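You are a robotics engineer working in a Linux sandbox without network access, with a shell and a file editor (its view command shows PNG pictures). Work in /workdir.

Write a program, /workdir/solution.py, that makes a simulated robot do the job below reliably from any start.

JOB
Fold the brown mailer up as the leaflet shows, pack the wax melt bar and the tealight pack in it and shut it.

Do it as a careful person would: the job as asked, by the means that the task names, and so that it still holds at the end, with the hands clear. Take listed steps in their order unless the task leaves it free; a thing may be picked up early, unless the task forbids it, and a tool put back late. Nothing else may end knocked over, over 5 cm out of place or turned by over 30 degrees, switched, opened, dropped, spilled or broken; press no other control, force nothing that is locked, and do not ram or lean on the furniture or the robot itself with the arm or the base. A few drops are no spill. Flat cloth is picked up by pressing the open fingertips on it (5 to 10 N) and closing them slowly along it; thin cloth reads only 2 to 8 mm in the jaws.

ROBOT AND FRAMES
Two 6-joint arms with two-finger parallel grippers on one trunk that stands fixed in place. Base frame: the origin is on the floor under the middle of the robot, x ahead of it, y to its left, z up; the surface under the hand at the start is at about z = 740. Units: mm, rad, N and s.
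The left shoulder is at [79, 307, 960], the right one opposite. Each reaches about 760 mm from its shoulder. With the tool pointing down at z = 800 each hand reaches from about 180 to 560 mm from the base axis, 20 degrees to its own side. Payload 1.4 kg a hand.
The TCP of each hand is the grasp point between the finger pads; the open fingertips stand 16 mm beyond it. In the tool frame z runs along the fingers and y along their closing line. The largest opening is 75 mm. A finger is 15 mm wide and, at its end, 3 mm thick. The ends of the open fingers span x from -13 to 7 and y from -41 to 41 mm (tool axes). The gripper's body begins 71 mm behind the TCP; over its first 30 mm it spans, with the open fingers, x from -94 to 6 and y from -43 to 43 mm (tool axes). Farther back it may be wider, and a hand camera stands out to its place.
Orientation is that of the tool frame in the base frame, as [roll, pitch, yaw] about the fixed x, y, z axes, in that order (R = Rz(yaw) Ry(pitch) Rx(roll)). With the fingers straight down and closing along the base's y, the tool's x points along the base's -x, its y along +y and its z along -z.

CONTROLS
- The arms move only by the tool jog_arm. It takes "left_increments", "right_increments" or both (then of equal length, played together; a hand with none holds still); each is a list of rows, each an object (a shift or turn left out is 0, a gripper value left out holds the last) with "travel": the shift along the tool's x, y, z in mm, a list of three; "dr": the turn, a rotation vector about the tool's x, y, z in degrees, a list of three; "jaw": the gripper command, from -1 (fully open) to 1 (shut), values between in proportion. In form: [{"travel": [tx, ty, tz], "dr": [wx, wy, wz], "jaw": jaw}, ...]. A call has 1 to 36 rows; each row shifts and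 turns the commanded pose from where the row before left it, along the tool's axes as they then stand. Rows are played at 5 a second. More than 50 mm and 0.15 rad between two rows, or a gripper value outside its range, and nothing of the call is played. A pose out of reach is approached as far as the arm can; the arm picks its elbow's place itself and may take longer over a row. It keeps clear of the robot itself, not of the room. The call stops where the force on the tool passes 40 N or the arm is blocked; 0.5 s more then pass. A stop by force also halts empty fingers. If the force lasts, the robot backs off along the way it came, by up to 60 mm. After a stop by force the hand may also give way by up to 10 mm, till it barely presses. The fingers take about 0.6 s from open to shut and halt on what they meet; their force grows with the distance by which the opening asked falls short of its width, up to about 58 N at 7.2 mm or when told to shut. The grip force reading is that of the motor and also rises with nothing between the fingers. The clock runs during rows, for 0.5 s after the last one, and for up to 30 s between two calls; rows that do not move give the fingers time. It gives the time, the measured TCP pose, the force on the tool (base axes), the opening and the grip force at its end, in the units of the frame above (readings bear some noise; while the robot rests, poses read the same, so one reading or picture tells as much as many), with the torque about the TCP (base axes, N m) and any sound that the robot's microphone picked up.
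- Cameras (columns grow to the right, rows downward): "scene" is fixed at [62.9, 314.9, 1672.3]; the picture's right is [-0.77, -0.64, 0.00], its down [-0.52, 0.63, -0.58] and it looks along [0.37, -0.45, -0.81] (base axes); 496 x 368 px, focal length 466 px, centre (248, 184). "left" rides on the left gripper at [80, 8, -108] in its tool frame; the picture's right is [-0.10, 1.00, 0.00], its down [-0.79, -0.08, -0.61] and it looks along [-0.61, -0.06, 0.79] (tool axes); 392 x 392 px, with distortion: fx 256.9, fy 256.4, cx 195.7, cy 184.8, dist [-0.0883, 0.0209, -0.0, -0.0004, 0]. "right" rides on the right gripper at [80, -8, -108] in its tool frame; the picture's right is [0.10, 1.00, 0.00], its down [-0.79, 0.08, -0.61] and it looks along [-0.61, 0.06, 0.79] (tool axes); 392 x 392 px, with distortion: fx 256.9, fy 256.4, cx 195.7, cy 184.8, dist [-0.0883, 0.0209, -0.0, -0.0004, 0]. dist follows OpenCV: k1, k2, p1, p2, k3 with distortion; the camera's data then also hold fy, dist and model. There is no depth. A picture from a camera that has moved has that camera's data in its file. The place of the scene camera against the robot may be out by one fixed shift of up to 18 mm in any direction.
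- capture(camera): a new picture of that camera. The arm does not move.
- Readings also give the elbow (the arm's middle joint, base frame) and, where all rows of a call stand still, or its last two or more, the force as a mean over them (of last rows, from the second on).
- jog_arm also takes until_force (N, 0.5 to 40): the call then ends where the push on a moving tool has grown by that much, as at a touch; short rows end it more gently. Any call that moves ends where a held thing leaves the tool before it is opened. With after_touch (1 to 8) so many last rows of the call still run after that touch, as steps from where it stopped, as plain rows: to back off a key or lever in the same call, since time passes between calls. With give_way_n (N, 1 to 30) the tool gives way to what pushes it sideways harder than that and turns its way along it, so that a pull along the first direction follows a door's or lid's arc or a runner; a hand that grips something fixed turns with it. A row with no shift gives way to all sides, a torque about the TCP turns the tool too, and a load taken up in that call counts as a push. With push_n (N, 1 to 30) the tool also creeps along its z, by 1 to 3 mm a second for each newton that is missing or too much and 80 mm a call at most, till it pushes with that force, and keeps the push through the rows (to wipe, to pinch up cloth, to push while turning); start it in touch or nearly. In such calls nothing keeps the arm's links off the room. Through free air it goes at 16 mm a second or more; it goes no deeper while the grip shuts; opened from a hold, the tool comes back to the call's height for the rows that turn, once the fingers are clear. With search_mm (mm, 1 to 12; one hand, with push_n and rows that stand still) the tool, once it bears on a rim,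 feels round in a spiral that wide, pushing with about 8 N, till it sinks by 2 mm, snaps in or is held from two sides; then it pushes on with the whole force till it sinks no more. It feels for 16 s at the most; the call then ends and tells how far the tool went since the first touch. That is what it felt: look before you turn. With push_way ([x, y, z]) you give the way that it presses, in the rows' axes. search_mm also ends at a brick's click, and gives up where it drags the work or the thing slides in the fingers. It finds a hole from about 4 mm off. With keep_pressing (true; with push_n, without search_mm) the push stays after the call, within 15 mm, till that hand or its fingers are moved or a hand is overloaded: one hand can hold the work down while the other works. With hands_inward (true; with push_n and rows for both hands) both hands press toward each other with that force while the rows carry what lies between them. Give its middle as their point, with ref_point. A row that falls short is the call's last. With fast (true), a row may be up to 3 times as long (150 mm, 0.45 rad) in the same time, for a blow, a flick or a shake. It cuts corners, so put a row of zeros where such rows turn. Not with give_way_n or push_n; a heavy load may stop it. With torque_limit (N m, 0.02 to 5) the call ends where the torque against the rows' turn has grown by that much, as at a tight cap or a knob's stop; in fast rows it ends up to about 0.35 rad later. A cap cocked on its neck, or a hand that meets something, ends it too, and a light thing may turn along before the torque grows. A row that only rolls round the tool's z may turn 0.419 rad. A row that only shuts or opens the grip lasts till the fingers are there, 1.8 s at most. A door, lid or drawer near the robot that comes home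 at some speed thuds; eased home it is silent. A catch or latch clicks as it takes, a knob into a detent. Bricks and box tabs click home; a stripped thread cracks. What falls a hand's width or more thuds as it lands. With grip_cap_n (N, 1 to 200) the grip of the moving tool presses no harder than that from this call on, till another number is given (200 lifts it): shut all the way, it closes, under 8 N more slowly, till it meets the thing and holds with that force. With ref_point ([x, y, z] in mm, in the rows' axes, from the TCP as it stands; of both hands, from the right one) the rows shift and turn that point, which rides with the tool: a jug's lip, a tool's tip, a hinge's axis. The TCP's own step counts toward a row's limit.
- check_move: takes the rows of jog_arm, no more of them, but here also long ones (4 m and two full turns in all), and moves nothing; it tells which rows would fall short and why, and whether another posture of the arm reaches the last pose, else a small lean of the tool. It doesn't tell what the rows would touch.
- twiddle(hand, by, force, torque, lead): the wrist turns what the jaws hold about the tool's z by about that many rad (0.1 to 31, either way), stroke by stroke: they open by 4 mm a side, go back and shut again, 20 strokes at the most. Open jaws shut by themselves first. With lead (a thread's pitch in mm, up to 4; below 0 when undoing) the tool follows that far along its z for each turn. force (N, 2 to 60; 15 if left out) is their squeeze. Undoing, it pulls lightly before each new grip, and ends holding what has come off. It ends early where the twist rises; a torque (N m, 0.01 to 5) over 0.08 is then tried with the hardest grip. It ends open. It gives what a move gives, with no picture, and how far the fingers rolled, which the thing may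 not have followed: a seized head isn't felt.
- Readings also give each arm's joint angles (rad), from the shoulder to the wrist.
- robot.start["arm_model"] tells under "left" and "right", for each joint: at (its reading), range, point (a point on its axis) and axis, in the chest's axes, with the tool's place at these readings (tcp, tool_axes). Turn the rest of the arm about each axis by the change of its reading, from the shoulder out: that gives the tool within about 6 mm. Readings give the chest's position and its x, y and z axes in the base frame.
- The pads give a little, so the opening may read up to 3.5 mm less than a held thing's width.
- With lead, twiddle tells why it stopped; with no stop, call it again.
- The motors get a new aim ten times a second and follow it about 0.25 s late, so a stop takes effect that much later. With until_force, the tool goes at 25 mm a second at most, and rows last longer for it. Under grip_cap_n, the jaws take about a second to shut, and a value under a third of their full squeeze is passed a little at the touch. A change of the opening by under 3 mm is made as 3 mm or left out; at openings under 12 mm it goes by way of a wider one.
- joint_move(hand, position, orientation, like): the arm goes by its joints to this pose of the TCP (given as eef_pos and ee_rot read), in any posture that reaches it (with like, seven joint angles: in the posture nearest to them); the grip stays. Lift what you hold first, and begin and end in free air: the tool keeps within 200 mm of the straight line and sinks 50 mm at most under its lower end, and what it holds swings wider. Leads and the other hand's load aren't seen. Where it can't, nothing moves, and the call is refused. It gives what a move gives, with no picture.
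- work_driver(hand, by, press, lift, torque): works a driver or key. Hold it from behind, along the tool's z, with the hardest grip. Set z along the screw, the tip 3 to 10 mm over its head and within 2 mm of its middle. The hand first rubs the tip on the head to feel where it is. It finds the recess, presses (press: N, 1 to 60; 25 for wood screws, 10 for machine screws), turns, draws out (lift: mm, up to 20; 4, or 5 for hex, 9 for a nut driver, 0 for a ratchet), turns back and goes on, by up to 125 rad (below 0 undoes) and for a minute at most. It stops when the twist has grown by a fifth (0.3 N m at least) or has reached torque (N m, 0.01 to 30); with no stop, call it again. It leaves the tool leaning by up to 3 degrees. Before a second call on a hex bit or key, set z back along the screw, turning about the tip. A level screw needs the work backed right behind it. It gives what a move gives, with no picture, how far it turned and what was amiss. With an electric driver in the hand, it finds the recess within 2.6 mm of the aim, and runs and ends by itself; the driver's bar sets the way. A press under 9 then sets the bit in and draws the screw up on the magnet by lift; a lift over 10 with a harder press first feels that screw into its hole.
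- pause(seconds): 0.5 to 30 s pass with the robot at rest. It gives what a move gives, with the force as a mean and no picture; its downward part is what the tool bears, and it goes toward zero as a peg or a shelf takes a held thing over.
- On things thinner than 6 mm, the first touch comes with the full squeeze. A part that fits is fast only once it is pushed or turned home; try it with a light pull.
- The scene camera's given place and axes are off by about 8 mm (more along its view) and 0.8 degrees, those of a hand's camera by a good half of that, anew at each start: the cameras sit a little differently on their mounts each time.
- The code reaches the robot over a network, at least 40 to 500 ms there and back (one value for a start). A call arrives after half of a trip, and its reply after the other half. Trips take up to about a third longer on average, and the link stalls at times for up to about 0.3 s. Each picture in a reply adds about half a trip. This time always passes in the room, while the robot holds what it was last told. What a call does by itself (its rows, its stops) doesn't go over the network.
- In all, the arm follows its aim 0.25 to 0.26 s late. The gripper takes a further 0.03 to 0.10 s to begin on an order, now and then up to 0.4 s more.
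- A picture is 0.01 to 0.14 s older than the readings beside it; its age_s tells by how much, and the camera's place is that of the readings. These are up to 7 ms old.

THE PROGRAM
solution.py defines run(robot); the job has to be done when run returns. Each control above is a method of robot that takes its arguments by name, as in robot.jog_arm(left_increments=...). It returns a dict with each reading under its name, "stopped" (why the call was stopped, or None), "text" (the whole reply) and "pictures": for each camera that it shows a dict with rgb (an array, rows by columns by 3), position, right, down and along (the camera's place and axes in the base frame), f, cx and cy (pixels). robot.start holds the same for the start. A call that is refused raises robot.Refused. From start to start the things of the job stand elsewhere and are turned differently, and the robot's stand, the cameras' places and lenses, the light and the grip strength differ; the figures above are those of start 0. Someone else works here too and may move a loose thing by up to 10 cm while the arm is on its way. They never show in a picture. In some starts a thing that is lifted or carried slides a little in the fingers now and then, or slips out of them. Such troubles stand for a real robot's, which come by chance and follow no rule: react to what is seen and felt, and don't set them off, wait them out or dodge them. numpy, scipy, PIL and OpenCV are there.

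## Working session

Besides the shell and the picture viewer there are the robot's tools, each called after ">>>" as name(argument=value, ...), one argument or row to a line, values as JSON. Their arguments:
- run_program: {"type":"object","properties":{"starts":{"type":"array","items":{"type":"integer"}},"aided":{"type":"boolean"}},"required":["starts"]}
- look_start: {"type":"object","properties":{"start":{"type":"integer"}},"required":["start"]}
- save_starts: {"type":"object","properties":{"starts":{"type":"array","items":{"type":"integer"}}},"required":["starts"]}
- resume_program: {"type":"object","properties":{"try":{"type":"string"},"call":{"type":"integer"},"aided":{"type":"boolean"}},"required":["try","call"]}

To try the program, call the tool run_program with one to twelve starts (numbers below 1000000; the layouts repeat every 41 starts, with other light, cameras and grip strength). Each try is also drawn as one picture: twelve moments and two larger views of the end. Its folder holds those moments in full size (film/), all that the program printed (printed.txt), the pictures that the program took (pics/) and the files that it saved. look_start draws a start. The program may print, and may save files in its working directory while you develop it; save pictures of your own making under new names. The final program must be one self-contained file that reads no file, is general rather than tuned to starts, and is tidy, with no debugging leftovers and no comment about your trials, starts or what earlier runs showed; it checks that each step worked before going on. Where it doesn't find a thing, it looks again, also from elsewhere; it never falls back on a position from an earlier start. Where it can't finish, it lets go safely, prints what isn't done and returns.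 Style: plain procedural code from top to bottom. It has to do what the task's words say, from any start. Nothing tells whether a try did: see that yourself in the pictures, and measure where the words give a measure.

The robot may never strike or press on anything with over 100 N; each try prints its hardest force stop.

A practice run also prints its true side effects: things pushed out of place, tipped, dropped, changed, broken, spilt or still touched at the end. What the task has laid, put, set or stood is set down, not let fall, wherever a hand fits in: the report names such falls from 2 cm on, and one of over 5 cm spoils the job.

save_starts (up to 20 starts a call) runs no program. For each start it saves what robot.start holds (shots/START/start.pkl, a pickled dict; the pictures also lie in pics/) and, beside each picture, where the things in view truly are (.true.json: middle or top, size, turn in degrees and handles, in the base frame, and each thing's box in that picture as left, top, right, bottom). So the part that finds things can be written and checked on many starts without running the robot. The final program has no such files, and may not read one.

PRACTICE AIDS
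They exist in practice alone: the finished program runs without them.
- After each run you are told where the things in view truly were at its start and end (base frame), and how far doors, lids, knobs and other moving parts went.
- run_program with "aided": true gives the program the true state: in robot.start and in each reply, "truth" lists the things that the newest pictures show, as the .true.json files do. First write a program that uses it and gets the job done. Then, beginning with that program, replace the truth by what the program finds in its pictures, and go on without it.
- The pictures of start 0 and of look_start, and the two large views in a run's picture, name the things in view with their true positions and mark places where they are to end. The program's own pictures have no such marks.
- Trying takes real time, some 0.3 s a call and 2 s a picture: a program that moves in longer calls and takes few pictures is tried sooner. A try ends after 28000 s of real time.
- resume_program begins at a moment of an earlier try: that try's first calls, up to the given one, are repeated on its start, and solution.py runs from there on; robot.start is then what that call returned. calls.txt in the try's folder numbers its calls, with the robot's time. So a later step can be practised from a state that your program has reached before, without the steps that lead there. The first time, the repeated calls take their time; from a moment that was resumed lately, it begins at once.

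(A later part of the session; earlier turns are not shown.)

>>> run_program(
  starts=[2092,2099,2094,2096,2105,2107,2120,2123,2126,2129,2158,2104],
  aided=false,
)

```text
start 2092: the program ran to its end; ended at 1107 s after 473 calls; force stops 1, the hardest at 40 N; side effects: none; picture: runs/113_start2092/film.png
truly, at the start (base frame, mm): brown mailer middle [310.0, -194.0, 741.0], turned -85.0 degrees; wax melt bar middle [412.0, 173.0, 749.0], turned -110.0 degrees; brown mailer inside top [314.0, -194.0, 743.0], turned -85.0 degrees; tealight pack middle [425.0, -410.0, 749.0], turned -106.0 degrees; brown mailer right inner wall middle [325.0, -382.0, 741.0], turned to -0.0 degrees (shut 90.0, open 0.0); brown mailer right wall top middle [323.0, -348.0, 741.0], turned to -0.0 degrees (shut 90.0, open 0.0); brown mailer right outer wall middle [320.0, -314.0, 741.0], turned to -0.0 degrees (shut 90.0, open 0.0); brown mailer right back ear middle [400.0, -295.0, 741.0], turned to 0.0 degrees (shut 90.0, open 0.0); brown mailer right front ear middle [238.0, -308.0, 741.0], turned to -0.0 degrees (shut 90.0, open 0.0); lavender pane middle [553.0, 370.0, 807.0], turned -90.0 degrees; brown mailer right lid wing middle [482.0, -281.0, 741.0], turned to 0.0 degrees (shut 90.0, open 0.0); heather pane middle [553.0, 495.0, 807.0], turned -90.0 degrees; brown mailer back wall middle [393.0, -188.0, 741.0], turned to -0.0 degrees (shut 90.0, open 0.0); brown mailer front wall middle [228.0, -201.0, 741.0], turned to 0.0 degrees (shut 90.0, open 0.0); brown mailer lid middle [474.0, -181.0, 741.0], turned to -0.0 degrees (shut 90.0, open 0.0); brown mailer tuck flap middle [552.0, -175.0, 741.0], turned to -0.0 degrees (shut 90.0, open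 0.0)
truly, at the end (base frame, mm): brown mailer right wall top middle [403.0, -135.0, 804.0], turned to 93.5 degrees (shut 90.0, open 0.0); brown mailer right lid wing middle [404.0, -125.0, 779.0], turned to 95.7 degrees (shut 90.0, open 0.0); brown mailer right outer wall middle [404.0, -139.0, 773.0], turned to 89.6 degrees (shut 90.0, open 0.0); brown mailer right inner wall middle [403.0, -131.0, 773.0], turned to 85.8 degrees (shut 90.0, open 0.0); brown mailer lid middle [394.0, -51.0, 802.0], turned to 91.5 degrees (shut 90.0, open 0.0); brown mailer front wall middle [342.0, -56.0, 773.0], turned to 89.2 degrees (shut 90.0, open 0.0); brown mailer tuck flap middle [345.0, -56.0, 772.0], turned to 88.1 degrees (shut 90.0, open 0.0); brown mailer left wall top middle [384.0, 34.0, 804.0], turned to 92.7 degrees (shut 90.0, open 0.0); brown mailer left outer wall middle [384.0, 37.0, 773.0], turned to 89.6 degrees (shut 90.0, open 0.0); brown mailer left inner wall middle [385.0, 30.0, 774.0], turned to 86.7 degrees (shut 90.0, open 0.0); brown mailer left lid wing middle [387.0, 21.0, 780.0], turned to 103.2 degrees (shut 90.0, open 0.0); brown mailer back wall middle [444.0, -45.0, 773.0], turned to 91.2 degrees (shut 90.0, open 0.0)
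truly, parts that move: brown mailer right inner wall turns from 90 (shut) to 0 (open) degrees: -0 at the start, -0 to 110.4 on the way, 85.8 at the end; brown mailer right wall top turns from 90 (shut) to 0 (open) degrees: -0 at the start, -0.1 to 99.3 on the way, 93.5 at the end; brown mailer right outer wall turns from 90 (shut) to 0 (open) degrees: -0 at the start, -0 to 90.4 on the way, 89.6 at the end; brown mailer right back ear turns from 90 (shut) to 0 (open) degrees: 0 at the start, -2.1 to 138.9 on the way, 89.5 at the end; brown mailer right front ear turns from 90 (shut) to 0 (open) degrees: -0 at the start, -20.3 to 148 on the way, 89.4 at the end; brown mailer right lid wing turns from 90 (shut) to 0 (open) degrees: 0 at the start, 0 to 160.9 on the way, 95.7 at the end; brown mailer back wall turns from 90 (shut) to 0 (open) degrees: -0 at the start, -0 to 103.8 on the way, 91.2 at the end; brown mailer front wall turns from 90 (shut) to 0 (open) degrees: 0 at the start, 0 to 143.9 on the way, 89.2 at the end
crease_flap: the flap panel does not stay folded
fold_left_ears: a move was stopped: stopped in row 8 (left hand): the force on the tool passed its limit at 40 N (the readings are from after the stop); the commanded pose is now the measured one
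The mailer is folded, packed and shut.

start 2099: the program ran to its end; ended at 898 s after 390 calls; force stops 0; side effects: none; picture: runs/113_start2099/film.png
truly, at the start (base frame, mm): brown mailer middle [450.0, 124.0, 741.0], turned -66.0 degrees; wax melt bar middle [454.0, 403.0, 749.0], turned -87.0 degrees; brown mailer inside top [454.0, 125.0, 743.0], turned -66.0 degrees; tealight pack middle [427.0, -265.0, 749.0], turned -88.0 degrees; brown mailer right front ear middle [419.0, -8.0, 741.0], turned to -0.0 degrees (shut 90.0, open 0.0); brown mailer front wall middle [375.0, 90.0, 741.0], turned to 0.0 degrees (shut 90.0, open 0.0); brown mailer right wall top middle [513.0, -18.0, 741.0], turned to -0.0 degrees (shut 90.0, open 0.0); brown mailer right outer wall middle [499.0, 14.0, 741.0], turned to -0.0 degrees (shut 90.0, open 0.0); brown mailer right inner wall middle [527.0, -49.0, 741.0], turned to -0.0 degrees (shut 90.0, open 0.0); brown mailer left front ear middle [332.0, 189.0, 741.0], turned to -0.0 degrees (shut 90.0, open 0.0); brown mailer right back ear middle [568.0, 58.0, 741.0], turned to 0.0 degrees (shut 90.0, open 0.0); brown mailer back wall middle [526.0, 157.0, 741.0], turned to -0.0 degrees (shut 90.0, open 0.0); brown mailer left inner wall middle [374.0, 296.0, 741.0], turned to -0.0 degrees (shut 90.0, open 0.0); brown mailer left outer wall middle [402.0, 233.0, 741.0], turned to -0.0 degrees (shut 90.0, open 0.0); brown mailer left wall top middle [387.0, 265.0, 741.0], turned to -0.0 degrees (shut 90.0, open 0.0); brown mailer right lid wing middle [641.0, 99.0, 741.0], turned to 0.0 degrees (shut 90.0, open 0.0)
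truly, at the end (base frame, mm): brown mailer right wall top middle [396.0, -102.0, 804.0], turned to 94.2 degrees (shut 90.0, open 0.0); brown mailer right outer wall middle [396.0, -105.0, 773.0], turned to 89.6 degrees (shut 90.0, open 0.0); brown mailer left wall top middle [379.0, 67.0, 804.0], turned to 92.6 degrees (shut 90.0, open 0.0); brown mailer right lid wing middle [396.0, -90.0, 779.0], turned to 99.0 degrees (shut 90.0, open 0.0); brown mailer right inner wall middle [396.0, -98.0, 773.0], turned to 85.1 degrees (shut 90.0, open 0.0); brown mailer left outer wall middle [379.0, 71.0, 773.0], turned to 89.6 degrees (shut 90.0, open 0.0); brown mailer lid middle [388.0, -17.0, 802.0], turned to 91.5 degrees (shut 90.0, open 0.0); brown mailer left inner wall middle [380.0, 64.0, 774.0], turned to 86.7 degrees (shut 90.0, open 0.0); brown mailer left lid wing middle [382.0, 54.0, 780.0], turned to 103.2 degrees (shut 90.0, open 0.0); brown mailer front wall middle [336.0, -23.0, 773.0], turned to 89.2 degrees (shut 90.0, open 0.0); brown mailer tuck flap middle [339.0, -22.0, 772.0], turned to 88.1 degrees (shut 90.0, open 0.0); brown mailer back wall middle [438.0, -12.0, 773.0], turned to 91.2 degrees (shut 90.0, open 0.0)
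truly, parts that move: brown mailer right front ear turns from 90 (shut) to 0 (open) degrees: -0 at the start, -18.3 to 146.5 on the way, 89.4 at the end; brown mailer front wall turns from 90 (shut) to 0 (open) degrees: 0 at the start, 0 to 143.2 on the way, 89.2 at the end; brown mailer right wall top turns from 90 (shut) to 0 (open) degrees: -0 at the start, -0.1 to 99.1 on the way, 94.2 at the end; brown mailer right outer wall turns from 90 (shut) to 0 (open) degrees: -0 at the start, -0 to 90.4 on the way, 89.6 at the end; brown mailer right inner wall turns from 90 (shut) to 0 (open) degrees: -0 at the start, -0 to 110.5 on the way, 85.1 at the end; brown mailer left front ear turns from 90 (shut) to 0 (open) degrees: -0 at the start, -18.3 to 145.8 on the way, 89.4 at the end; brown mailer right back ear turns from 90 (shut) to 0 (open) degrees: 0 at the start, -5.4 to 139.9 on the way, 89.4 at the end; brown mailer back wall turns from 90 (shut) to 0 (open) degrees: -0 at the start, -0 to 99.8 on the way, 91.2 at the end
The mailer is folded, packed and shut.

start 2094: the program ran to its end; ended at 889 s after 398 calls; force stops 0; side effects: none; picture: runs/113_start2094/film.png
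truly, at the start (base frame, mm): brown mailer middle [396.0, -69.0, 741.0], turned -105.0 degrees; wax melt bar middle [384.0, 268.0, 749.0], turned -115.0 degrees; brown mailer inside top [400.0, -70.0, 743.0], turned -105.0 degrees; tealight pack middle [397.0, -419.0, 749.0], turned -85.0 degrees; brown mailer right inner wall middle [346.0, -251.0, 741.0], turned to -0.0 degrees (shut 90.0, open 0.0); brown mailer right wall top middle [355.0, -218.0, 741.0], turned to -0.0 degrees (shut 90.0, open 0.0); brown mailer right outer wall middle [364.0, -185.0, 741.0], turned to -0.0 degrees (shut 90.0, open 0.0); brown mailer right front ear middle [289.0, -151.0, 741.0], turned to -0.0 degrees (shut 90.0, open 0.0); brown mailer right back ear middle [446.0, -194.0, 741.0], turned to 0.0 degrees (shut 90.0, open 0.0); brown mailer left front ear middle [346.0, 56.0, 741.0], turned to -0.0 degrees (shut 90.0, open 0.0); brown mailer front wall middle [316.0, -47.0, 741.0], turned to 0.0 degrees (shut 90.0, open 0.0); brown mailer right lid wing middle [528.0, -209.0, 741.0], turned to 0.0 degrees (shut 90.0, open 0.0); brown mailer back wall middle [476.0, -91.0, 741.0], turned to -0.0 degrees (shut 90.0, open 0.0); brown mailer left outer wall middle [428.0, 47.0, 741.0], turned to -0.0 degrees (shut 90.0, open 0.0); brown mailer left wall top middle [437.0, 80.0, 741.0], turned to -0.0 degrees (shut 90.0, open 0.0); brown mailer left inner wall middle [446.0, 113.0, 741.0], turned to -0.0 degrees (shut 90.0, open 0.0)
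truly, at the end (base frame, mm): brown mailer right wall top middle [396.0, -101.0, 804.0], turned to 93.4 degrees (shut 90.0, open 0.0); brown mailer left wall top middle [385.0, 69.0, 804.0], turned to 92.6 degrees (shut 90.0, open 0.0); brown mailer right outer wall middle [397.0, -105.0, 773.0], turned to 89.6 degrees (shut 90.0, open 0.0); brown mailer right lid wing middle [397.0, -90.0, 779.0], turned to 98.3 degrees (shut 90.0, open 0.0); brown mailer right inner wall middle [396.0, -98.0, 773.0], turned to 86.0 degrees (shut 90.0, open 0.0); brown mailer left outer wall middle [385.0, 72.0, 773.0], turned to 89.6 degrees (shut 90.0, open 0.0); brown mailer left inner wall middle [385.0, 65.0, 774.0], turned to 86.7 degrees (shut 90.0, open 0.0); brown mailer left lid wing middle [387.0, 55.0, 780.0], turned to 103.2 degrees (shut 90.0, open 0.0); brown mailer lid middle [391.0, -16.0, 802.0], turned to 91.5 degrees (shut 90.0, open 0.0); brown mailer front wall middle [339.0, -20.0, 773.0], turned to 89.2 degrees (shut 90.0, open 0.0); brown mailer tuck flap middle [342.0, -20.0, 772.0], turned to 88.1 degrees (shut 90.0, open 0.0); brown mailer back wall middle [441.0, -13.0, 773.0], turned to 91.2 degrees (shut 90.0, open 0.0); lavender pane middle [553.0, 420.0, 807.0], turned -90.0 degrees; heather pane middle [673.0, 420.0, 807.0], turned -90.0 degrees; heather pane middle [553.0, 545.0, 807.0], turned -90.0 degrees
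truly, parts that move: brown mailer right inner wall turns from 90 (shut) to 0 (open) degrees: -0 at the start, -0 to 112.1 on the way, 86 at the end; brown mailer right wall top turns from 90 (shut) to 0 (open) degrees: -0 at the start, -0.1 to 99.4 on the way, 93.4 at the end; brown mailer right outer wall turns from 90 (shut) to 0 (open) degrees: -0 at the start, -0 to 90.4 on the way, 89.6 at the end; brown mailer right front ear turns from 90 (shut) to 0 (open) degrees: -0 at the start, -24.2 to 148.6 on the way, 89.4 at the end; brown mailer right back ear turns from 90 (shut) to 0 (open) degrees: 0 at the start, -5.8 to 140.4 on the way, 89.4 at the end; brown mailer left front ear turns from 90 (shut) to 0 (open) degrees: -0 at the start, -24.2 to 142.1 on the way, 89.4 at the end; brown mailer front wall turns from 90 (shut) to 0 (open) degrees: 0 at the start, 0 to 145.3 on the way, 89.2 at the end; brown mailer right lid wing turns from 90 (shut) to 0 (open) degrees: 0 at the start, 0 to 165.4 on the way, 98.3 at the end
crease_flap: the flap panel does not stay folded
The mailer is folded, packed and shut.

start 2096: the program ran to its end; ended at 802 s after 383 calls; force stops 0; side effects: none; picture: runs/113_start2096/film.png
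truly, at the start (base frame, mm): brown mailer middle [478.0, 5.0, 741.0], turned -63.0 degrees; wax melt bar middle [497.0, 259.0, 749.0], turned -80.0 degrees; brown mailer inside top [481.0, 7.0, 743.0], turned -63.0 degrees; tealight pack middle [471.0, -382.0, 749.0], turned -72.0 degrees; brown mailer front wall middle [404.0, -32.0, 741.0], turned to 0.0 degrees (shut 90.0, open 0.0); brown mailer left front ear middle [356.0, 65.0, 741.0], turned to -0.0 degrees (shut 90.0, open 0.0); brown mailer right front ear middle [453.0, -127.0, 741.0], turned to -0.0 degrees (shut 90.0, open 0.0); brown mailer left wall top middle [408.0, 144.0, 741.0], turned to -0.0 degrees (shut 90.0, open 0.0); brown mailer left inner wall middle [393.0, 174.0, 741.0], turned to -0.0 degrees (shut 90.0, open 0.0); brown mailer left outer wall middle [424.0, 113.0, 741.0], turned to -0.0 degrees (shut 90.0, open 0.0); brown mailer right outer wall middle [531.0, -102.0, 741.0], turned to -0.0 degrees (shut 90.0, open 0.0); brown mailer right wall top middle [547.0, -133.0, 741.0], turned to -0.0 degrees (shut 90.0, open 0.0); brown mailer right inner wall middle [562.0, -163.0, 741.0], turned to -0.0 degrees (shut 90.0, open 0.0); brown mailer left back ear middle [502.0, 138.0, 741.0], turned to 0.0 degrees (shut 90.0, open 0.0); brown mailer back wall middle [552.0, 43.0, 741.0], turned to -0.0 degrees (shut 90.0, open 0.0); brown mailer right back ear middle [599.0, -54.0, 741.0], turned to 0.0 degrees (shut 90.0, open 0.0)
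truly, at the end (base frame, mm): brown mailer right wall top middle [397.0, -107.0, 804.0], turned to 93.9 degrees (shut 90.0, open 0.0); brown mailer left wall top middle [391.0, 63.0, 804.0], turned to 92.5 degrees (shut 90.0, open 0.0); brown mailer right outer wall middle [397.0, -110.0, 773.0], turned to 89.6 degrees (shut 90.0, open 0.0); brown mailer right lid wing middle [398.0, -95.0, 779.0], turned to 98.3 degrees (shut 90.0, open 0.0); brown mailer right inner wall middle [397.0, -103.0, 773.0], turned to 85.5 degrees (shut 90.0, open 0.0); brown mailer left outer wall middle [391.0, 67.0, 773.0], turned to 89.6 degrees (shut 90.0, open 0.0); brown mailer left inner wall middle [391.0, 60.0, 774.0], turned to 86.8 degrees (shut 90.0, open 0.0); brown mailer left lid wing middle [393.0, 50.0, 780.0], turned to 103.2 degrees (shut 90.0, open 0.0); brown mailer lid middle [394.0, -22.0, 802.0], turned to 91.5 degrees (shut 90.0, open 0.0); brown mailer front wall middle [342.0, -24.0, 773.0], turned to 89.2 degrees (shut 90.0, open 0.0); brown mailer tuck flap middle [345.0, -23.0, 772.0], turned to 88.1 degrees (shut 90.0, open 0.0); brown mailer back wall middle [445.0, -20.0, 773.0], turned to 91.2 degrees (shut 90.0, open 0.0)
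truly, parts that move: brown mailer front wall turns from 90 (shut) to 0 (open) degrees: 0 at the start, 0 to 144.6 on the way, 89.2 at the end; brown mailer left front ear turns from 90 (shut) to 0 (open) degrees: -0 at the start, -22.5 to 141.2 on the way, 89.4 at the end; brown mailer right front ear turns from 90 (shut) to 0 (open) degrees: -0 at the start, -22.5 to 149.6 on the way, 89.4 at the end; brown mailer left wall top turns from 90 (shut) to 0 (open) degrees: -0 at the start, -0.1 to 94.3 on the way, 92.5 at the end; brown mailer left inner wall turns from 90 (shut) to 0 (open) degrees: -0 at the start, -0 to 111.1 on the way, 86.8 at the end; brown mailer left outer wall turns from 90 (shut) to 0 (open) degrees: -0 at the start, -0 to 90.4 on the way, 89.6 at the end; brown mailer right outer wall turns from 90 (shut) to 0 (open) degrees: -0 at the start, -0 to 90.4 on the way, 89.6 at the end; brown mailer right wall top turns from 90 (shut) to 0 (open) degrees: -0 at the start, -0.2 to 98.9 on the way, 93.9 at the end
The mailer is folded, packed and shut.

start 2105: the program ran to its end; ended at 857 s after 408 calls; force stops 0; side effects: none; picture: runs/113_start2105/film.png
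truly, at the start (base frame, mm): brown mailer middle [471.0, 59.0, 741.0], turned -114.0 degrees; wax melt bar middle [489.0, 319.0, 749.0], turned -102.0 degrees; brown mailer inside top [474.0, 57.0, 743.0], turned -114.0 degrees; tealight pack middle [502.0, -295.0, 749.0], turned -74.0 degrees; brown mailer right inner wall middle [392.0, -113.0, 741.0], turned to -0.0 degrees (shut 90.0, open 0.0); brown mailer right wall top middle [406.0, -82.0, 741.0], turned to -0.0 degrees (shut 90.0, open 0.0); brown mailer right front ear middle [352.0, -5.0, 741.0], turned to -0.0 degrees (shut 90.0, open 0.0); brown mailer right outer wall middle [421.0, -50.0, 741.0], turned to -0.0 degrees (shut 90.0, open 0.0); brown mailer right back ear middle [500.0, -73.0, 741.0], turned to 0.0 degrees (shut 90.0, open 0.0); brown mailer front wall middle [395.0, 93.0, 741.0], turned to 0.0 degrees (shut 90.0, open 0.0); brown mailer right lid wing middle [579.0, -100.0, 741.0], turned to 0.0 degrees (shut 90.0, open 0.0); brown mailer back wall middle [546.0, 24.0, 741.0], turned to -0.0 degrees (shut 90.0, open 0.0); lavender pane middle [653.0, 520.0, 807.0], turned -90.0 degrees; brown mailer lid middle [620.0, -9.0, 741.0], turned to -0.0 degrees (shut 90.0, open 0.0); brown mailer left front ear middle [441.0, 191.0, 741.0], turned to -0.0 degrees (shut 90.0, open 0.0); heather pane middle [653.0, 645.0, 807.0], turned -90.0 degrees
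truly, at the end (base frame, mm): brown mailer right wall top middle [411.0, -90.0, 804.0], turned to 93.5 degrees (shut 90.0, open 0.0); brown mailer left wall top middle [396.0, 80.0, 804.0], turned to 92.4 degrees (shut 90.0, open 0.0); brown mailer right outer wall middle [411.0, -93.0, 773.0], turned to 89.6 degrees (shut 90.0, open 0.0); brown mailer left outer wall middle [396.0, 83.0, 773.0], turned to 89.6 degrees (shut 90.0, open 0.0); brown mailer right lid wing middle [411.0, -79.0, 779.0], turned to 97.1 degrees (shut 90.0, open 0.0); brown mailer right inner wall middle [410.0, -86.0, 773.0], turned to 85.8 degrees (shut 90.0, open 0.0); brown mailer left inner wall middle [396.0, 76.0, 774.0], turned to 87.0 degrees (shut 90.0, open 0.0); brown mailer left lid wing middle [399.0, 66.0, 780.0], turned to 103.2 degrees (shut 90.0, open 0.0); brown mailer lid middle [404.0, -5.0, 802.0], turned to 91.5 degrees (shut 90.0, open 0.0); brown mailer front wall middle [352.0, -10.0, 773.0], turned to 89.2 degrees (shut 90.0, open 0.0); brown mailer tuck flap middle [355.0, -9.0, 772.0], turned to 88.1 degrees (shut 90.0, open 0.0); brown mailer back wall middle [454.0, -1.0, 773.0], turned to 91.2 degrees (shut 90.0, open 0.0)
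truly, parts that move: brown mailer right inner wall turns from 90 (shut) to 0 (open) degrees: -0 at the start, -0.4 to 110.2 on the way, 85.8 at the end; brown mailer right wall top turns from 90 (shut) to 0 (open) degrees: -0 at the start, -0.3 to 99.3 on the way, 93.5 at the end; brown mailer right front ear turns from 90 (shut) to 0 (open) degrees: -0 at the start, -22.1 to 147.1 on the way, 89.4 at the end; brown mailer right outer wall turns from 90 (shut) to 0 (open) degrees: -0 at the start, -0 to 90.4 on the way, 89.6 at the end; brown mailer right back ear turns from 90 (shut) to 0 (open) degrees: 0 at the start, -5 to 139.5 on the way, 89.5 at the end; brown mailer front wall turns from 90 (shut) to 0 (open) degrees: 0 at the start, 0 to 144.5 on the way, 89.2 at the end; brown mailer right lid wing turns from 90 (shut) to 0 (open) degrees: 0 at the start, 0 to 164.1 on the way, 97.1 at the end; brown mailer back wall turns from 90 (shut) to 0 (open) degrees: -0 at the start, -0 to 104.4 on the way, 91.2 at the end
The mailer is folded, packed and shut.

start 2107: the program ran to its end; ended at 973 s after 417 calls; force stops 0; side effects: none; picture: runs/113_start2107/film.png
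truly, at the start (base frame, mm): brown mailer middle [447.0, -92.0, 741.0], turned -76.0 degrees; wax melt bar middle [430.0, 258.0, 749.0], turned -83.0 degrees; brown mailer inside top [451.0, -91.0, 743.0], turned -76.0 degrees; tealight pack middle [428.0, -404.0, 749.0], turned -77.0 degrees; brown mailer left inner wall middle [399.0, 91.0, 741.0], turned to -0.0 degrees (shut 90.0, open 0.0); brown mailer left wall top middle [408.0, 58.0, 741.0], turned to -0.0 degrees (shut 90.0, open 0.0); brown mailer left front ear middle [341.0, -9.0, 741.0], turned to -0.0 degrees (shut 90.0, open 0.0); brown mailer left outer wall middle [417.0, 24.0, 741.0], turned to -0.0 degrees (shut 90.0, open 0.0); brown mailer left back ear middle [499.0, 32.0, 741.0], turned to 0.0 degrees (shut 90.0, open 0.0); brown mailer front wall middle [367.0, -113.0, 741.0], turned to 0.0 degrees (shut 90.0, open 0.0); brown mailer left lid wing middle [581.0, 46.0, 741.0], turned to 0.0 degrees (shut 90.0, open 0.0); brown mailer back wall middle [527.0, -71.0, 741.0], turned to -0.0 degrees (shut 90.0, open 0.0); brown mailer lid middle [606.0, -51.0, 741.0], turned to -0.0 degrees (shut 90.0, open 0.0); brown mailer right front ear middle [395.0, -217.0, 741.0], turned to -0.0 degrees (shut 90.0, open 0.0); brown mailer right outer wall middle [477.0, -208.0, 741.0], turned to -0.0 degrees (shut 90.0, open 0.0); brown mailer right back ear middle [553.0, -176.0, 741.0], turned to 0.0 degrees (shut 90.0, open 0.0)
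truly, at the end (base frame, mm): brown mailer right wall top middle [414.0, -97.0, 804.0], turned to 93.8 degrees (shut 90.0, open 0.0); brown mailer left wall top middle [400.0, 73.0, 804.0], turned to 92.3 degrees (shut 90.0, open 0.0); brown mailer right outer wall middle [414.0, -100.0, 773.0], turned to 89.6 degrees (shut 90.0, open 0.0); brown mailer right lid wing middle [414.0, -86.0, 779.0], turned to 97.3 degrees (shut 90.0, open 0.0); brown mailer right inner wall middle [414.0, -93.0, 773.0], turned to 85.6 degrees (shut 90.0, open 0.0); brown mailer left outer wall middle [399.0, 76.0, 773.0], turned to 89.6 degrees (shut 90.0, open 0.0); brown mailer left inner wall middle [400.0, 69.0, 774.0], turned to 87.0 degrees (shut 90.0, open 0.0); brown mailer left lid wing middle [402.0, 60.0, 780.0], turned to 103.2 degrees (shut 90.0, open 0.0); brown mailer lid middle [407.0, -12.0, 802.0], turned to 91.5 degrees (shut 90.0, open 0.0); brown mailer front wall middle [355.0, -16.0, 773.0], turned to 89.2 degrees (shut 90.0, open 0.0); brown mailer tuck flap middle [358.0, -16.0, 772.0], turned to 88.1 degrees (shut 90.0, open 0.0); brown mailer back wall middle [457.0, -8.0, 773.0], turned to 91.2 degrees (shut 90.0, open 0.0); lavender pane middle [603.0, 420.0, 807.0], turned -90.0 degrees
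truly, parts that move: brown mailer left inner wall turns from 90 (shut) to 0 (open) degrees: -0 at the start, -0 to 111.3 on the way, 87 at the end; brown mailer left wall top turns from 90 (shut) to 0 (open) degrees: -0 at the start, -0.1 to 94.4 on the way, 92.3 at the end; brown mailer left front ear turns from 90 (shut) to 0 (open) degrees: -0 at the start, -20 to 137.8 on the way, 89.4 at the end; brown mailer left outer wall turns from 90 (shut) to 0 (open) degrees: -0 at the start, -0 to 90.6 on the way, 89.6 at the end; brown mailer left back ear turns from 90 (shut) to 0 (open) degrees: 0 at the start, -1.8 to 137.1 on the way, 89.5 at the end; brown mailer front wall turns from 90 (shut) to 0 (open) degrees: 0 at the start, 0 to 143.8 on the way, 89.2 at the end; brown mailer left lid wing turns from 90 (shut) to 0 (open) degrees: 0 at the start, 0 to 172 on the way, 103.2 at the end; brown mailer back wall turns from 90 (shut) to 0 (open) degrees: -0 at the start, -0 to 104.5 on the way, 91.2 at the end
The mailer is folded, packed and shut.

start 2120: the program ran to its end; ended at 954 s after 412 calls; force stops 0; side effects: none; picture: runs/113_start2120/film.png
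truly, at the start (base frame, mm): brown mailer middle [351.0, -42.0, 741.0], turned -87.0 degrees; wax melt bar middle [404.0, 312.0, 749.0], turned -67.0 degrees; brown mailer inside top [355.0, -42.0, 743.0], turned -87.0 degrees; tealight pack middle [380.0, -339.0, 749.0], turned -90.0 degrees; brown mailer left outer wall middle [344.0, 78.0, 741.0], turned to -0.0 degrees (shut 90.0, open 0.0); brown mailer left wall top middle [342.0, 113.0, 741.0], turned to -0.0 degrees (shut 90.0, open 0.0); brown mailer right front ear middle [275.0, -154.0, 741.0], turned to -0.0 degrees (shut 90.0, open 0.0); brown mailer left inner wall middle [340.0, 147.0, 741.0], turned to -0.0 degrees (shut 90.0, open 0.0); brown mailer right outer wall middle [358.0, -162.0, 741.0], turned to -0.0 degrees (shut 90.0, open 0.0); brown mailer left front ear middle [263.0, 61.0, 741.0], turned to -0.0 degrees (shut 90.0, open 0.0); brown mailer right wall top middle [360.0, -196.0, 741.0], turned to -0.0 degrees (shut 90.0, open 0.0); brown mailer front wall middle [268.0, -46.0, 741.0], turned to 0.0 degrees (shut 90.0, open 0.0); brown mailer left back ear middle [426.0, 70.0, 741.0], turned to 0.0 degrees (shut 90.0, open 0.0); brown mailer right inner wall middle [362.0, -230.0, 741.0], turned to -0.0 degrees (shut 90.0, open 0.0); brown mailer right back ear middle [438.0, -144.0, 741.0], turned to 0.0 degrees (shut 90.0, open 0.0); brown mailer back wall middle [434.0, -37.0, 741.0], turned to -0.0 degrees (shut 90.0, open 0.0)
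truly, at the end (base frame, mm): brown mailer right wall top middle [405.0, -104.0, 805.0], turned to 86.4 degrees (shut 90.0, open 0.0); brown mailer left wall top middle [386.0, 65.0, 804.0], turned to 92.6 degrees (shut 90.0, open 0.0); brown mailer right outer wall middle [405.0, -107.0, 773.0], turned to 89.6 degrees (shut 90.0, open 0.0); brown mailer right lid wing middle [405.0, -93.0, 779.0], turned to 96.9 degrees (shut 90.0, open 0.0); brown mailer right inner wall middle [405.0, -100.0, 774.0], turned to 92.9 degrees (shut 90.0, open 0.0); brown mailer left outer wall middle [386.0, 69.0, 773.0], turned to 89.6 degrees (shut 90.0, open 0.0); brown mailer left inner wall middle [387.0, 62.0, 774.0], turned to 86.7 degrees (shut 90.0, open 0.0); brown mailer left lid wing middle [389.0, 52.0, 780.0], turned to 103.2 degrees (shut 90.0, open 0.0); brown mailer lid middle [396.0, -19.0, 802.0], turned to 91.5 degrees (shut 90.0, open 0.0); brown mailer front wall middle [344.0, -25.0, 773.0], turned to 89.2 degrees (shut 90.0, open 0.0); brown mailer tuck flap middle [347.0, -25.0, 772.0], turned to 88.1 degrees (shut 90.0, open 0.0); brown mailer back wall middle [446.0, -14.0, 773.0], turned to 91.2 degrees (shut 90.0, open 0.0); lavender pane middle [553.0, 470.0, 807.0], turned -90.0 degrees
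truly, parts that move: brown mailer left outer wall turns from 90 (shut) to 0 (open) degrees: -0 at the start, -0 to 90.4 on the way, 89.6 at the end; brown mailer left wall top turns from 90 (shut) to 0 (open) degrees: -0 at the start, -0 to 94.3 on the way, 92.6 at the end; brown mailer right front ear turns from 90 (shut) to 0 (open) degrees: -0 at the start, -25.3 to 147.7 on the way, 89.4 at the end; brown mailer left inner wall turns from 90 (shut) to 0 (open) degrees: -0 at the start, -0 to 110.7 on the way, 86.7 at the end; brown mailer right outer wall turns from 90 (shut) to 0 (open) degrees: -0 at the start, -0 to 90.4 on the way, 89.6 at the end; brown mailer left front ear turns from 90 (shut) to 0 (open) degrees: -0 at the start, -25.3 to 141 on the way, 89.4 at the end; brown mailer right wall top turns from 90 (shut) to 0 (open) degrees: -0 at the start, -0.1 to 99.3 on the way, 86.4 at the end; brown mailer front wall turns from 90 (shut) to 0 (open) degrees: 0 at the start, 0 to 145.7 on the way, 89.2 at the end
pack_tealights: the tealight pack is not between the fingers
The mailer is folded, packed and shut.

start 2123: the program ran to its end; ended at 893 s after 408 calls; force stops 1, the hardest at 40 N; side effects: none; picture: runs/113_start2123/film.png
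truly, at the start (base frame, mm): brown mailer middle [334.0, -18.0, 741.0], turned -151.0 degrees; wax melt bar middle [329.0, 240.0, 749.0], turned -50.0 degrees; brown mailer inside top [336.0, -21.0, 743.0], turned -151.0 degrees; tealight pack middle [338.0, -366.0, 749.0], turned -66.0 degrees; brown mailer front wall middle [294.0, 55.0, 741.0], turned to 0.0 degrees (shut 90.0, open 0.0); brown mailer right front ear middle [201.0, 2.0, 741.0], turned to -0.0 degrees (shut 90.0, open 0.0); brown mailer left front ear middle [389.0, 105.0, 741.0], turned to -0.0 degrees (shut 90.0, open 0.0); brown mailer right outer wall middle [229.0, -76.0, 741.0], turned to -0.0 degrees (shut 90.0, open 0.0); brown mailer right wall top middle [198.0, -93.0, 741.0], turned to -0.0 degrees (shut 90.0, open 0.0); brown mailer left outer wall middle [439.0, 40.0, 741.0], turned to -0.0 degrees (shut 90.0, open 0.0); brown mailer back wall middle [374.0, -91.0, 741.0], turned to -0.0 degrees (shut 90.0, open 0.0); brown mailer right inner wall middle [169.0, -109.0, 741.0], turned to -0.0 degrees (shut 90.0, open 0.0); brown mailer right back ear middle [279.0, -141.0, 741.0], turned to 0.0 degrees (shut 90.0, open 0.0); brown mailer left wall top middle [470.0, 57.0, 741.0], turned to -0.0 degrees (shut 90.0, open 0.0); brown mailer left back ear middle [468.0, -37.0, 741.0], turned to 0.0 degrees (shut 90.0, open 0.0); brown mailer left inner wall middle [499.0, 73.0, 741.0], turned to -0.0 degrees (shut 90.0, open 0.0)
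truly, at the end (base frame, mm): brown mailer right wall top middle [404.0, -93.0, 804.0], turned to 93.4 degrees (shut 90.0, open 0.0); brown mailer left wall top middle [396.0, 77.0, 804.0], turned to 92.1 degrees (shut 90.0, open 0.0); brown mailer right outer wall middle [404.0, -96.0, 773.0], turned to 89.6 degrees (shut 90.0, open 0.0); brown mailer right lid wing middle [405.0, -81.0, 779.0], turned to 98.5 degrees (shut 90.0, open 0.0); brown mailer right inner wall middle [404.0, -89.0, 773.0], turned to 85.9 degrees (shut 90.0, open 0.0); brown mailer left outer wall middle [396.0, 81.0, 773.0], turned to 89.6 degrees (shut 90.0, open 0.0); brown mailer left inner wall middle [397.0, 74.0, 774.0], turned to 87.2 degrees (shut 90.0, open 0.0); brown mailer left lid wing middle [399.0, 64.0, 780.0], turned to 103.2 degrees (shut 90.0, open 0.0); brown mailer lid middle [401.0, -8.0, 802.0], turned to 91.5 degrees (shut 90.0, open 0.0); brown mailer front wall middle [348.0, -10.0, 773.0], turned to 89.2 degrees (shut 90.0, open 0.0); brown mailer tuck flap middle [351.0, -10.0, 772.0], turned to 88.1 degrees (shut 90.0, open 0.0); brown mailer back wall middle [451.0, -5.0, 773.0], turned to 91.2 degrees (shut 90.0, open 0.0); lavender pane middle [503.0, 420.0, 807.0], turned -90.0 degrees; heather pane middle [623.0, 420.0, 807.0], turned -90.0 degrees; heather pane middle [503.0, 545.0, 807.0], turned -90.0 degrees
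truly, parts that move: brown mailer front wall turns from 90 (shut) to 0 (open) degrees: 0 at the start, 0 to 142.4 on the way, 89.2 at the end; brown mailer right front ear turns from 90 (shut) to 0 (open) degrees: -0 at the start, -16.4 to 148.6 on the way, 89.4 at the end; brown mailer left front ear turns from 90 (shut) to 0 (open) degrees: -0 at the start, -16.4 to 141.1 on the way, 89.4 at the end; brown mailer right outer wall turns from 90 (shut) to 0 (open) degrees: -0 at the start, -0 to 90.4 on the way, 89.6 at the end; brown mailer right wall top turns from 90 (shut) to 0 (open) degrees: -0 at the start, -0.1 to 99.3 on the way, 93.4 at the end; brown mailer left outer wall turns from 90 (shut) to 0 (open) degrees: -0 at the start, -0 to 90.6 on the way, 89.6 at the end; brown mailer back wall turns from 90 (shut) to 0 (open) degrees: -0 at the start, -0.1 to 104.9 on the way, 91.2 at the end; brown mailer right inner wall turns from 90 (shut) to 0 (open) degrees: -0 at the start, -0 to 110.5 on the way, 85.9 at the end
The mailer is folded, packed and shut.

start 2126: the program ran to its end; ended at 1068 s after 557 calls; force stops 1, the hardest at 40 N; side effects: none; picture: runs/113_start2126/film.png
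truly, at the start (base frame, mm): brown mailer middle [486.0, 11.0, 741.0], turned -92.0 degrees; wax melt bar middle [470.0, 294.0, 749.0], turned -107.0 degrees; brown mailer inside top [490.0, 10.0, 743.0], turned -92.0 degrees; tealight pack middle [482.0, -339.0, 749.0], turned -95.0 degrees; brown mailer right front ear middle [401.0, -95.0, 741.0], turned to -0.0 degrees (shut 90.0, open 0.0); brown mailer front wall middle [403.0, 13.0, 741.0], turned to 0.0 degrees (shut 90.0, open 0.0); brown mailer right outer wall middle [482.0, -109.0, 741.0], turned to -0.0 degrees (shut 90.0, open 0.0); brown mailer right wall top middle [481.0, -144.0, 741.0], turned to -0.0 degrees (shut 90.0, open 0.0); brown mailer right inner wall middle [480.0, -178.0, 741.0], turned to -0.0 degrees (shut 90.0, open 0.0); brown mailer left front ear middle [407.0, 120.0, 741.0], turned to -0.0 degrees (shut 90.0, open 0.0); brown mailer right back ear middle [564.0, -99.0, 741.0], turned to 0.0 degrees (shut 90.0, open 0.0); brown mailer back wall middle [569.0, 8.0, 741.0], turned to -0.0 degrees (shut 90.0, open 0.0); brown mailer left outer wall middle [489.0, 130.0, 741.0], turned to -0.0 degrees (shut 90.0, open 0.0); brown mailer left wall top middle [490.0, 165.0, 741.0], turned to -0.0 degrees (shut 90.0, open 0.0); brown mailer right lid wing middle [647.0, -94.0, 741.0], turned to 0.0 degrees (shut 90.0, open 0.0); brown mailer left back ear middle [570.0, 116.0, 741.0], turned to 0.0 degrees (shut 90.0, open 0.0)
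truly, at the end (base frame, mm): brown mailer middle [352.0, -29.0, 741.0], turned -95.0 degrees; tealight pack middle [324.0, -43.0, 762.0], turned -96.0 degrees; brown mailer right lid wing middle [342.0, -106.0, 811.0], turned to 88.7 degrees (shut 90.0, open 0.0); brown mailer right wall top middle [344.0, -114.0, 804.0], turned to 91.5 degrees (shut 90.0, open 0.0); brown mailer right outer wall middle [344.0, -117.0, 773.0], turned to 89.6 degrees (shut 90.0, open 0.0); brown mailer lid middle [361.0, -30.0, 830.0], turned to 58.8 degrees (shut 90.0, open 0.0); brown mailer left wall top middle [360.0, 56.0, 804.0], turned to 90.6 degrees (shut 90.0, open 0.0); brown mailer tuck flap middle [311.0, -25.0, 829.0], turned to 105.1 degrees (shut 90.0, open 0.0); brown mailer left lid wing middle [356.0, 43.0, 811.0], turned to 103.0 degrees (shut 90.0, open 0.0); brown mailer left outer wall middle [361.0, 59.0, 773.0], turned to 89.6 degrees (shut 90.0, open 0.0); brown mailer front wall middle [301.0, -24.0, 773.0], turned to 89.2 degrees (shut 90.0, open 0.0); brown mailer back wall middle [404.0, -34.0, 773.0], turned to 90.0 degrees (shut 90.0, open 0.0)
truly, parts that move: brown mailer right front ear turns from 90 (shut) to 0 (open) degrees: -0 at the start, -22.1 to 146.6 on the way, 89.4 at the end; brown mailer front wall turns from 90 (shut) to 0 (open) degrees: 0 at the start, 0 to 144.6 on the way, 89.2 at the end; brown mailer right outer wall turns from 90 (shut) to 0 (open) degrees: -0 at the start, -0 to 90.4 on the way, 89.6 at the end; brown mailer right wall top turns from 90 (shut) to 0 (open) degrees: -0 at the start, -0.2 to 99.2 on the way, 91.5 at the end; brown mailer right inner wall turns from 90 (shut) to 0 (open) degrees: -0 at the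 start, -0 to 112 on the way, 87.3 at the end; brown mailer left front ear turns from 90 (shut) to 0 (open) degrees: -0 at the start, -22.1 to 141.8 on the way, 89.4 at the end; brown mailer right back ear turns from 90 (shut) to 0 (open) degrees: 0 at the start, -5.8 to 138 on the way, 89.4 at the end; brown mailer back wall turns from 90 (shut) to 0 (open) degrees: -0 at the start, -1.2 to 96.1 on the way, 90 at the end
close_left_side: a move was stopped: stopped in row 8 (left hand): the force on the tool passed its limit at 40 N (the readings are from after the stop); the commanded pose is now the measured one
pack_tealights: the tealight pack is not between the fingers
shut_lid: the lid panel does not stay folded
shut_lid: the lid panel does not stay folded
shut_lid: the lid panel does not stay folded
shut_lid: the lid panel does not stay folded
Not done: shut lid

start 2129: the program ran to its end; ended at 816 s after 389 calls; force stops 0; side effects: none; picture: runs/113_start2129/film.png
truly, at the start (base frame, mm): brown mailer middle [361.0, -83.0, 741.0], turned -50.0 degrees; wax melt bar middle [351.0, 295.0, 749.0], turned -118.0 degrees; brown mailer inside top [364.0, -80.0, 743.0], turned -50.0 degrees; tealight pack middle [347.0, -339.0, 749.0], turned -91.0 degrees; brown mailer left inner wall middle [239.0, 62.0, 741.0], turned to -0.0 degrees (shut 90.0, open 0.0); brown mailer left wall top middle [261.0, 36.0, 741.0], turned to -0.0 degrees (shut 90.0, open 0.0); brown mailer left outer wall middle [283.0, 9.0, 741.0], turned to -0.0 degrees (shut 90.0, open 0.0); brown mailer left back ear middle [354.0, 52.0, 741.0], turned to 0.0 degrees (shut 90.0, open 0.0); brown mailer left front ear middle [229.0, -53.0, 741.0],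 turned to -0.0 degrees (shut 90.0, open 0.0); brown mailer left lid wing middle [422.0, 99.0, 741.0], turned to 0.0 degrees (shut 90.0, open 0.0); brown mailer back wall middle [424.0, -29.0, 741.0], turned to -0.0 degrees (shut 90.0, open 0.0); brown mailer front wall middle [297.0, -136.0, 741.0], turned to 0.0 degrees (shut 90.0, open 0.0); brown mailer lid middle [487.0, 23.0, 741.0], turned to -0.0 degrees (shut 90.0, open 0.0); brown mailer tuck flap middle [546.0, 73.0, 741.0], turned to -0.0 degrees (shut 90.0, open 0.0); brown mailer right back ear middle [492.0, -113.0, 741.0], turned to 0.0 degrees (shut 90.0, open 0.0); brown mailer right outer wall middle [438.0, -175.0, 741.0], turned to -0.0 degrees (shut 90.0, open 0.0)
truly, at the end (base frame, mm): brown mailer right wall top middle [406.0, -102.0, 804.0], turned to 94.5 degrees (shut 90.0, open 0.0); brown mailer left wall top middle [388.0, 68.0, 804.0], turned to 92.6 degrees (shut 90.0, open 0.0); brown mailer right outer wall middle [406.0, -105.0, 773.0], turned to 89.6 degrees (shut 90.0, open 0.0); brown mailer right lid wing middle [406.0, -90.0, 779.0], turned to 97.6 degrees (shut 90.0, open 0.0); brown mailer right inner wall middle [406.0, -98.0, 773.0], turned to 84.8 degrees (shut 90.0, open 0.0); brown mailer left outer wall middle [388.0, 71.0, 773.0], turned to 89.6 degrees (shut 90.0, open 0.0); brown mailer left inner wall middle [388.0, 64.0, 774.0], turned to 86.8 degrees (shut 90.0, open 0.0); brown mailer left lid wing middle [391.0, 55.0, 780.0], turned to 103.2 degrees (shut 90.0, open 0.0); brown mailer lid middle [397.0, -17.0, 802.0], turned to 91.5 degrees (shut 90.0, open 0.0); brown mailer front wall middle [345.0, -22.0, 773.0], turned to 89.2 degrees (shut 90.0, open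 0.0); brown mailer tuck flap middle [348.0, -22.0, 772.0], turned to 88.1 degrees (shut 90.0, open 0.0); brown mailer back wall middle [448.0, -11.0, 773.0], turned to 91.2 degrees (shut 90.0, open 0.0); lavender pane middle [503.0, 470.0, 807.0], turned -90.0 degrees; heather pane middle [623.0, 470.0, 807.0], turned -90.0 degrees; mailer leaflet middle [741.0, -76.0, 873.0], turned -81.0 degrees
truly, parts that move: brown mailer left inner wall turns from 90 (shut) to 0 (open) degrees: -0 at the start, -0 to 110.6 on the way, 86.8 at the end; brown mailer left wall top turns from 90 (shut) to 0 (open) degrees: -0 at the start, -0 to 95.5 on the way, 92.6 at the end; brown mailer left outer wall turns from 90 (shut) to 0 (open) degrees: -0 at the start, -0 to 90.4 on the way, 89.6 at the end; brown mailer left back ear turns from 90 (shut) to 0 (open) degrees: 0 at the start, -4.4 to 138.6 on the way, 89.5 at the end; brown mailer left front ear turns from 90 (shut) to 0 (open) degrees: -0 at the start, -25.8 to 143.6 on the way, 89.4 at the end; brown mailer left lid wing turns from 90 (shut) to 0 (open) degrees: 0 at the start, 0 to 172 on the way, 103.2 at the end; brown mailer back wall turns from 90 (shut) to 0 (open) degrees: -0 at the start, -0 to 104 on the way, 91.2 at the end; brown mailer front wall turns from 90 (shut) to 0 (open) degrees: 0 at the start, 0 to 145.8 on the way, 89.2 at the end
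The mailer is folded, packed and shut.

start 2158: the program ran to its end; ended at 997 s after 441 calls; force stops 0; side effects: none; picture: runs/113_start2158/film.png
truly, at the start (base frame, mm): brown mailer middle [397.0, -144.0, 741.0], turned -41.0 degrees; wax melt bar middle [391.0, 209.0, 749.0], turned -96.0 degrees; brown mailer inside top [399.0, -141.0, 743.0], turned -41.0 degrees; tealight pack middle [392.0, -364.0, 749.0], turned -92.0 degrees; brown mailer front wall middle [342.0, -206.0, 741.0], turned to 0.0 degrees (shut 90.0, open 0.0); brown mailer left inner wall middle [254.0, -20.0, 741.0], turned to -0.0 degrees (shut 90.0, open 0.0); brown mailer left wall top middle [280.0, -42.0, 741.0], turned to -0.0 degrees (shut 90.0, open 0.0); brown mailer left outer wall middle [306.0, -65.0, 741.0], turned to -0.0 degrees (shut 90.0, open 0.0); brown mailer left back ear middle [369.0, -11.0, 741.0], turned to 0.0 degrees (shut 90.0, open 0.0); brown mailer left front ear middle [262.0, -134.0, 741.0], turned to -0.0 degrees (shut 90.0, open 0.0); brown mailer right front ear middle [424.0, -276.0, 741.0], turned to -0.0 degrees (shut 90.0, open 0.0); brown mailer left lid wing middle [429.0, 46.0, 741.0], turned to 0.0 degrees (shut 90.0, open 0.0); brown mailer right outer wall middle [487.0, -222.0, 741.0], turned to -0.0 degrees (shut 90.0, open 0.0); brown mailer back wall middle [451.0, -81.0, 741.0], turned to -0.0 degrees (shut 90.0, open 0.0); brown mailer right wall top middle [513.0, -245.0, 741.0], turned to -0.0 degrees (shut 90.0, open 0.0); brown mailer right back ear middle [531.0, -153.0, 741.0], turned to 0.0 degrees (shut 90.0, open 0.0)
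truly, at the end (base frame, mm): brown mailer right wall top middle [401.0, -134.0, 804.0], turned to 93.9 degrees (shut 90.0, open 0.0); brown mailer right lid wing middle [402.0, -123.0, 779.0], turned to 96.2 degrees (shut 90.0, open 0.0); brown mailer right outer wall middle [402.0, -137.0, 773.0], turned to 89.6 degrees (shut 90.0, open 0.0); brown mailer right inner wall middle [401.0, -130.0, 773.0], turned to 85.4 degrees (shut 90.0, open 0.0); brown mailer lid middle [393.0, -49.0, 802.0], turned to 91.5 degrees (shut 90.0, open 0.0); brown mailer left wall top middle [383.0, 36.0, 804.0], turned to 92.4 degrees (shut 90.0, open 0.0); brown mailer front wall middle [341.0, -55.0, 773.0], turned to 89.2 degrees (shut 90.0, open 0.0); brown mailer tuck flap middle [344.0, -54.0, 772.0], turned to 88.1 degrees (shut 90.0, open 0.0); brown mailer left outer wall middle [383.0, 39.0, 773.0], turned to 89.6 degrees (shut 90.0, open 0.0); brown mailer left inner wall middle [384.0, 32.0, 774.0], turned to 87.0 degrees (shut 90.0, open 0.0); brown mailer left lid wing middle [386.0, 22.0, 780.0], turned to 103.2 degrees (shut 90.0, open 0.0); brown mailer back wall middle [443.0, -44.0, 773.0], turned to 91.2 degrees (shut 90.0, open 0.0); lavender pane middle [553.0, 420.0, 807.0], turned -90.0 degrees; heather pane middle [553.0, 545.0, 807.0], turned -90.0 degrees
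truly, parts that move: brown mailer front wall turns from 90 (shut) to 0 (open) degrees: 0 at the start, 0 to 145.2 on the way, 89.2 at the end; brown mailer left inner wall turns from 90 (shut) to 0 (open) degrees: -0 at the start, -0 to 111.8 on the way, 87 at the end; brown mailer left wall top turns from 90 (shut) to 0 (open) degrees: -0 at the start, -0 to 94.3 on the way, 92.4 at the end; brown mailer left outer wall turns from 90 (shut) to 0 (open) degrees: -0 at the start, -0 to 90.4 on the way, 89.6 at the end; brown mailer left back ear turns from 90 (shut) to 0 (open) degrees: 0 at the start, -1 to 137.1 on the way, 89.5 at the end; brown mailer left front ear turns from 90 (shut) to 0 (open) degrees: -0 at the start, -23.8 to 138.6 on the way, 89.4 at the end; brown mailer right front ear turns from 90 (shut) to 0 (open) degrees: -0 at the start, -23.8 to 149 on the way, 89.4 at the end; brown mailer left lid wing turns from 90 (shut) to 0 (open) degrees: 0 at the start, 0 to 172 on the way, 103.2 at the end
crease_flap: the flap panel does not stay folded
The mailer is folded, packed and shut.

start 2104: the program ran to its end; ended at 863 s after 405 calls; force stops 0; side effects: none; picture: runs/113_start2104/film.png
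truly, at the start (base frame, mm): brown mailer middle [363.0, -36.0, 741.0], turned -131.0 degrees; wax melt bar middle [414.0, 246.0, 749.0], turned -91.0 degrees; brown mailer inside top [366.0, -39.0, 743.0], turned -131.0 degrees; tealight pack middle [379.0, -358.0, 749.0], turned -68.0 degrees; brown mailer front wall middle [301.0, 18.0, 741.0], turned to 0.0 degrees (shut 90.0, open 0.0); brown mailer right outer wall middle [284.0, -126.0, 741.0], turned to -0.0 degrees (shut 90.0, open 0.0); brown mailer right wall top middle [261.0, -153.0, 741.0], turned to -0.0 degrees (shut 90.0, open 0.0); brown mailer right back ear middle [354.0, -171.0, 741.0], turned to 0.0 degrees (shut 90.0, open 0.0); brown mailer right inner wall middle [239.0, -178.0, 741.0], turned to -0.0 degrees (shut 90.0, open 0.0); brown mailer left front ear middle [373.0, 98.0, 741.0], turned to -0.0 degrees (shut 90.0, open 0.0); brown mailer right front ear middle [231.0, -63.0, 741.0], turned to -0.0 degrees (shut 90.0, open 0.0); brown mailer back wall middle [426.0, -91.0, 741.0], turned to -0.0 degrees (shut 90.0, open 0.0); brown mailer right lid wing middle [421.0, -220.0, 741.0], turned to 0.0 degrees (shut 90.0, open 0.0); brown mailer left outer wall middle [442.0, 54.0, 741.0], turned to -0.0 degrees (shut 90.0, open 0.0); brown mailer left wall top middle [465.0, 80.0, 741.0], turned to -0.0 degrees (shut 90.0, open 0.0); brown mailer lid middle [487.0, -145.0, 741.0], turned to -0.0 degrees (shut 90.0, open 0.0)
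truly, at the end (base frame, mm): brown mailer right wall top middle [407.0, -96.0, 804.0], turned to 93.6 degrees (shut 90.0, open 0.0); brown mailer left wall top middle [382.0, 72.0, 804.0], turned to 92.4 degrees (shut 90.0, open 0.0); brown mailer right outer wall middle [407.0, -99.0, 773.0], turned to 89.6 degrees (shut 90.0, open 0.0); brown mailer right lid wing middle [407.0, -85.0, 779.0], turned to 97.8 degrees (shut 90.0, open 0.0); brown mailer right inner wall middle [406.0, -92.0, 773.0], turned to 85.7 degrees (shut 90.0, open 0.0); brown mailer left outer wall middle [381.0, 76.0, 773.0], turned to 89.6 degrees (shut 90.0, open 0.0); brown mailer left inner wall middle [382.0, 69.0, 774.0], turned to 86.9 degrees (shut 90.0, open 0.0); brown mailer left lid wing middle [385.0, 59.0, 780.0], turned to 103.2 degrees (shut 90.0, open 0.0); brown mailer lid middle [395.0, -12.0, 802.0], turned to 91.5 degrees (shut 90.0, open 0.0); brown mailer front wall middle [343.0, -19.0, 773.0], turned to 89.2 degrees (shut 90.0, open 0.0); brown mailer tuck flap middle [346.0, -19.0, 772.0], turned to 88.1 degrees (shut 90.0, open 0.0); brown mailer back wall middle [445.0, -4.0, 773.0], turned to 91.2 degrees (shut 90.0, open 0.0); lavender pane middle [553.0, 420.0, 807.0], turned -90.0 degrees; heather pane middle [673.0, 420.0, 807.0], turned -90.0 degrees; heather pane middle [553.0, 545.0, 807.0], turned -90.0 degrees
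truly, parts that move: brown mailer front wall turns from 90 (shut) to 0 (open) degrees: 0 at the start, 0 to 144.4 on the way, 89.2 at the end; brown mailer right outer wall turns from 90 (shut) to 0 (open) degrees: -0 at the start, -0 to 90.4 on the way, 89.6 at the end; brown mailer right wall top turns from 90 (shut) to 0 (open) degrees: -0 at the start, -0.1 to 99.3 on the way, 93.6 at the end; brown mailer right back ear turns from 90 (shut) to 0 (open) degrees: 0 at the start, -5.5 to 139.7 on the way, 89.4 at the end; brown mailer right inner wall turns from 90 (shut) to 0 (open) degrees: -0 at the start, -0 to 109.7 on the way, 85.7 at the end; brown mailer left front ear turns from 90 (shut) to 0 (open) degrees: -0 at the start, -21.8 to 142.1 on the way, 89.4 at the end; brown mailer right front ear turns from 90 (shut) to 0 (open) degrees: -0 at the start, -21.8 to 149.5 on the way, 89.4 at the end; brown mailer back wall turns from 90 (shut) to 0 (open) degrees: -0 at the start, -0 to 103.8 on the way, 91.2 at the end
The mailer is folded, packed and shut.
```

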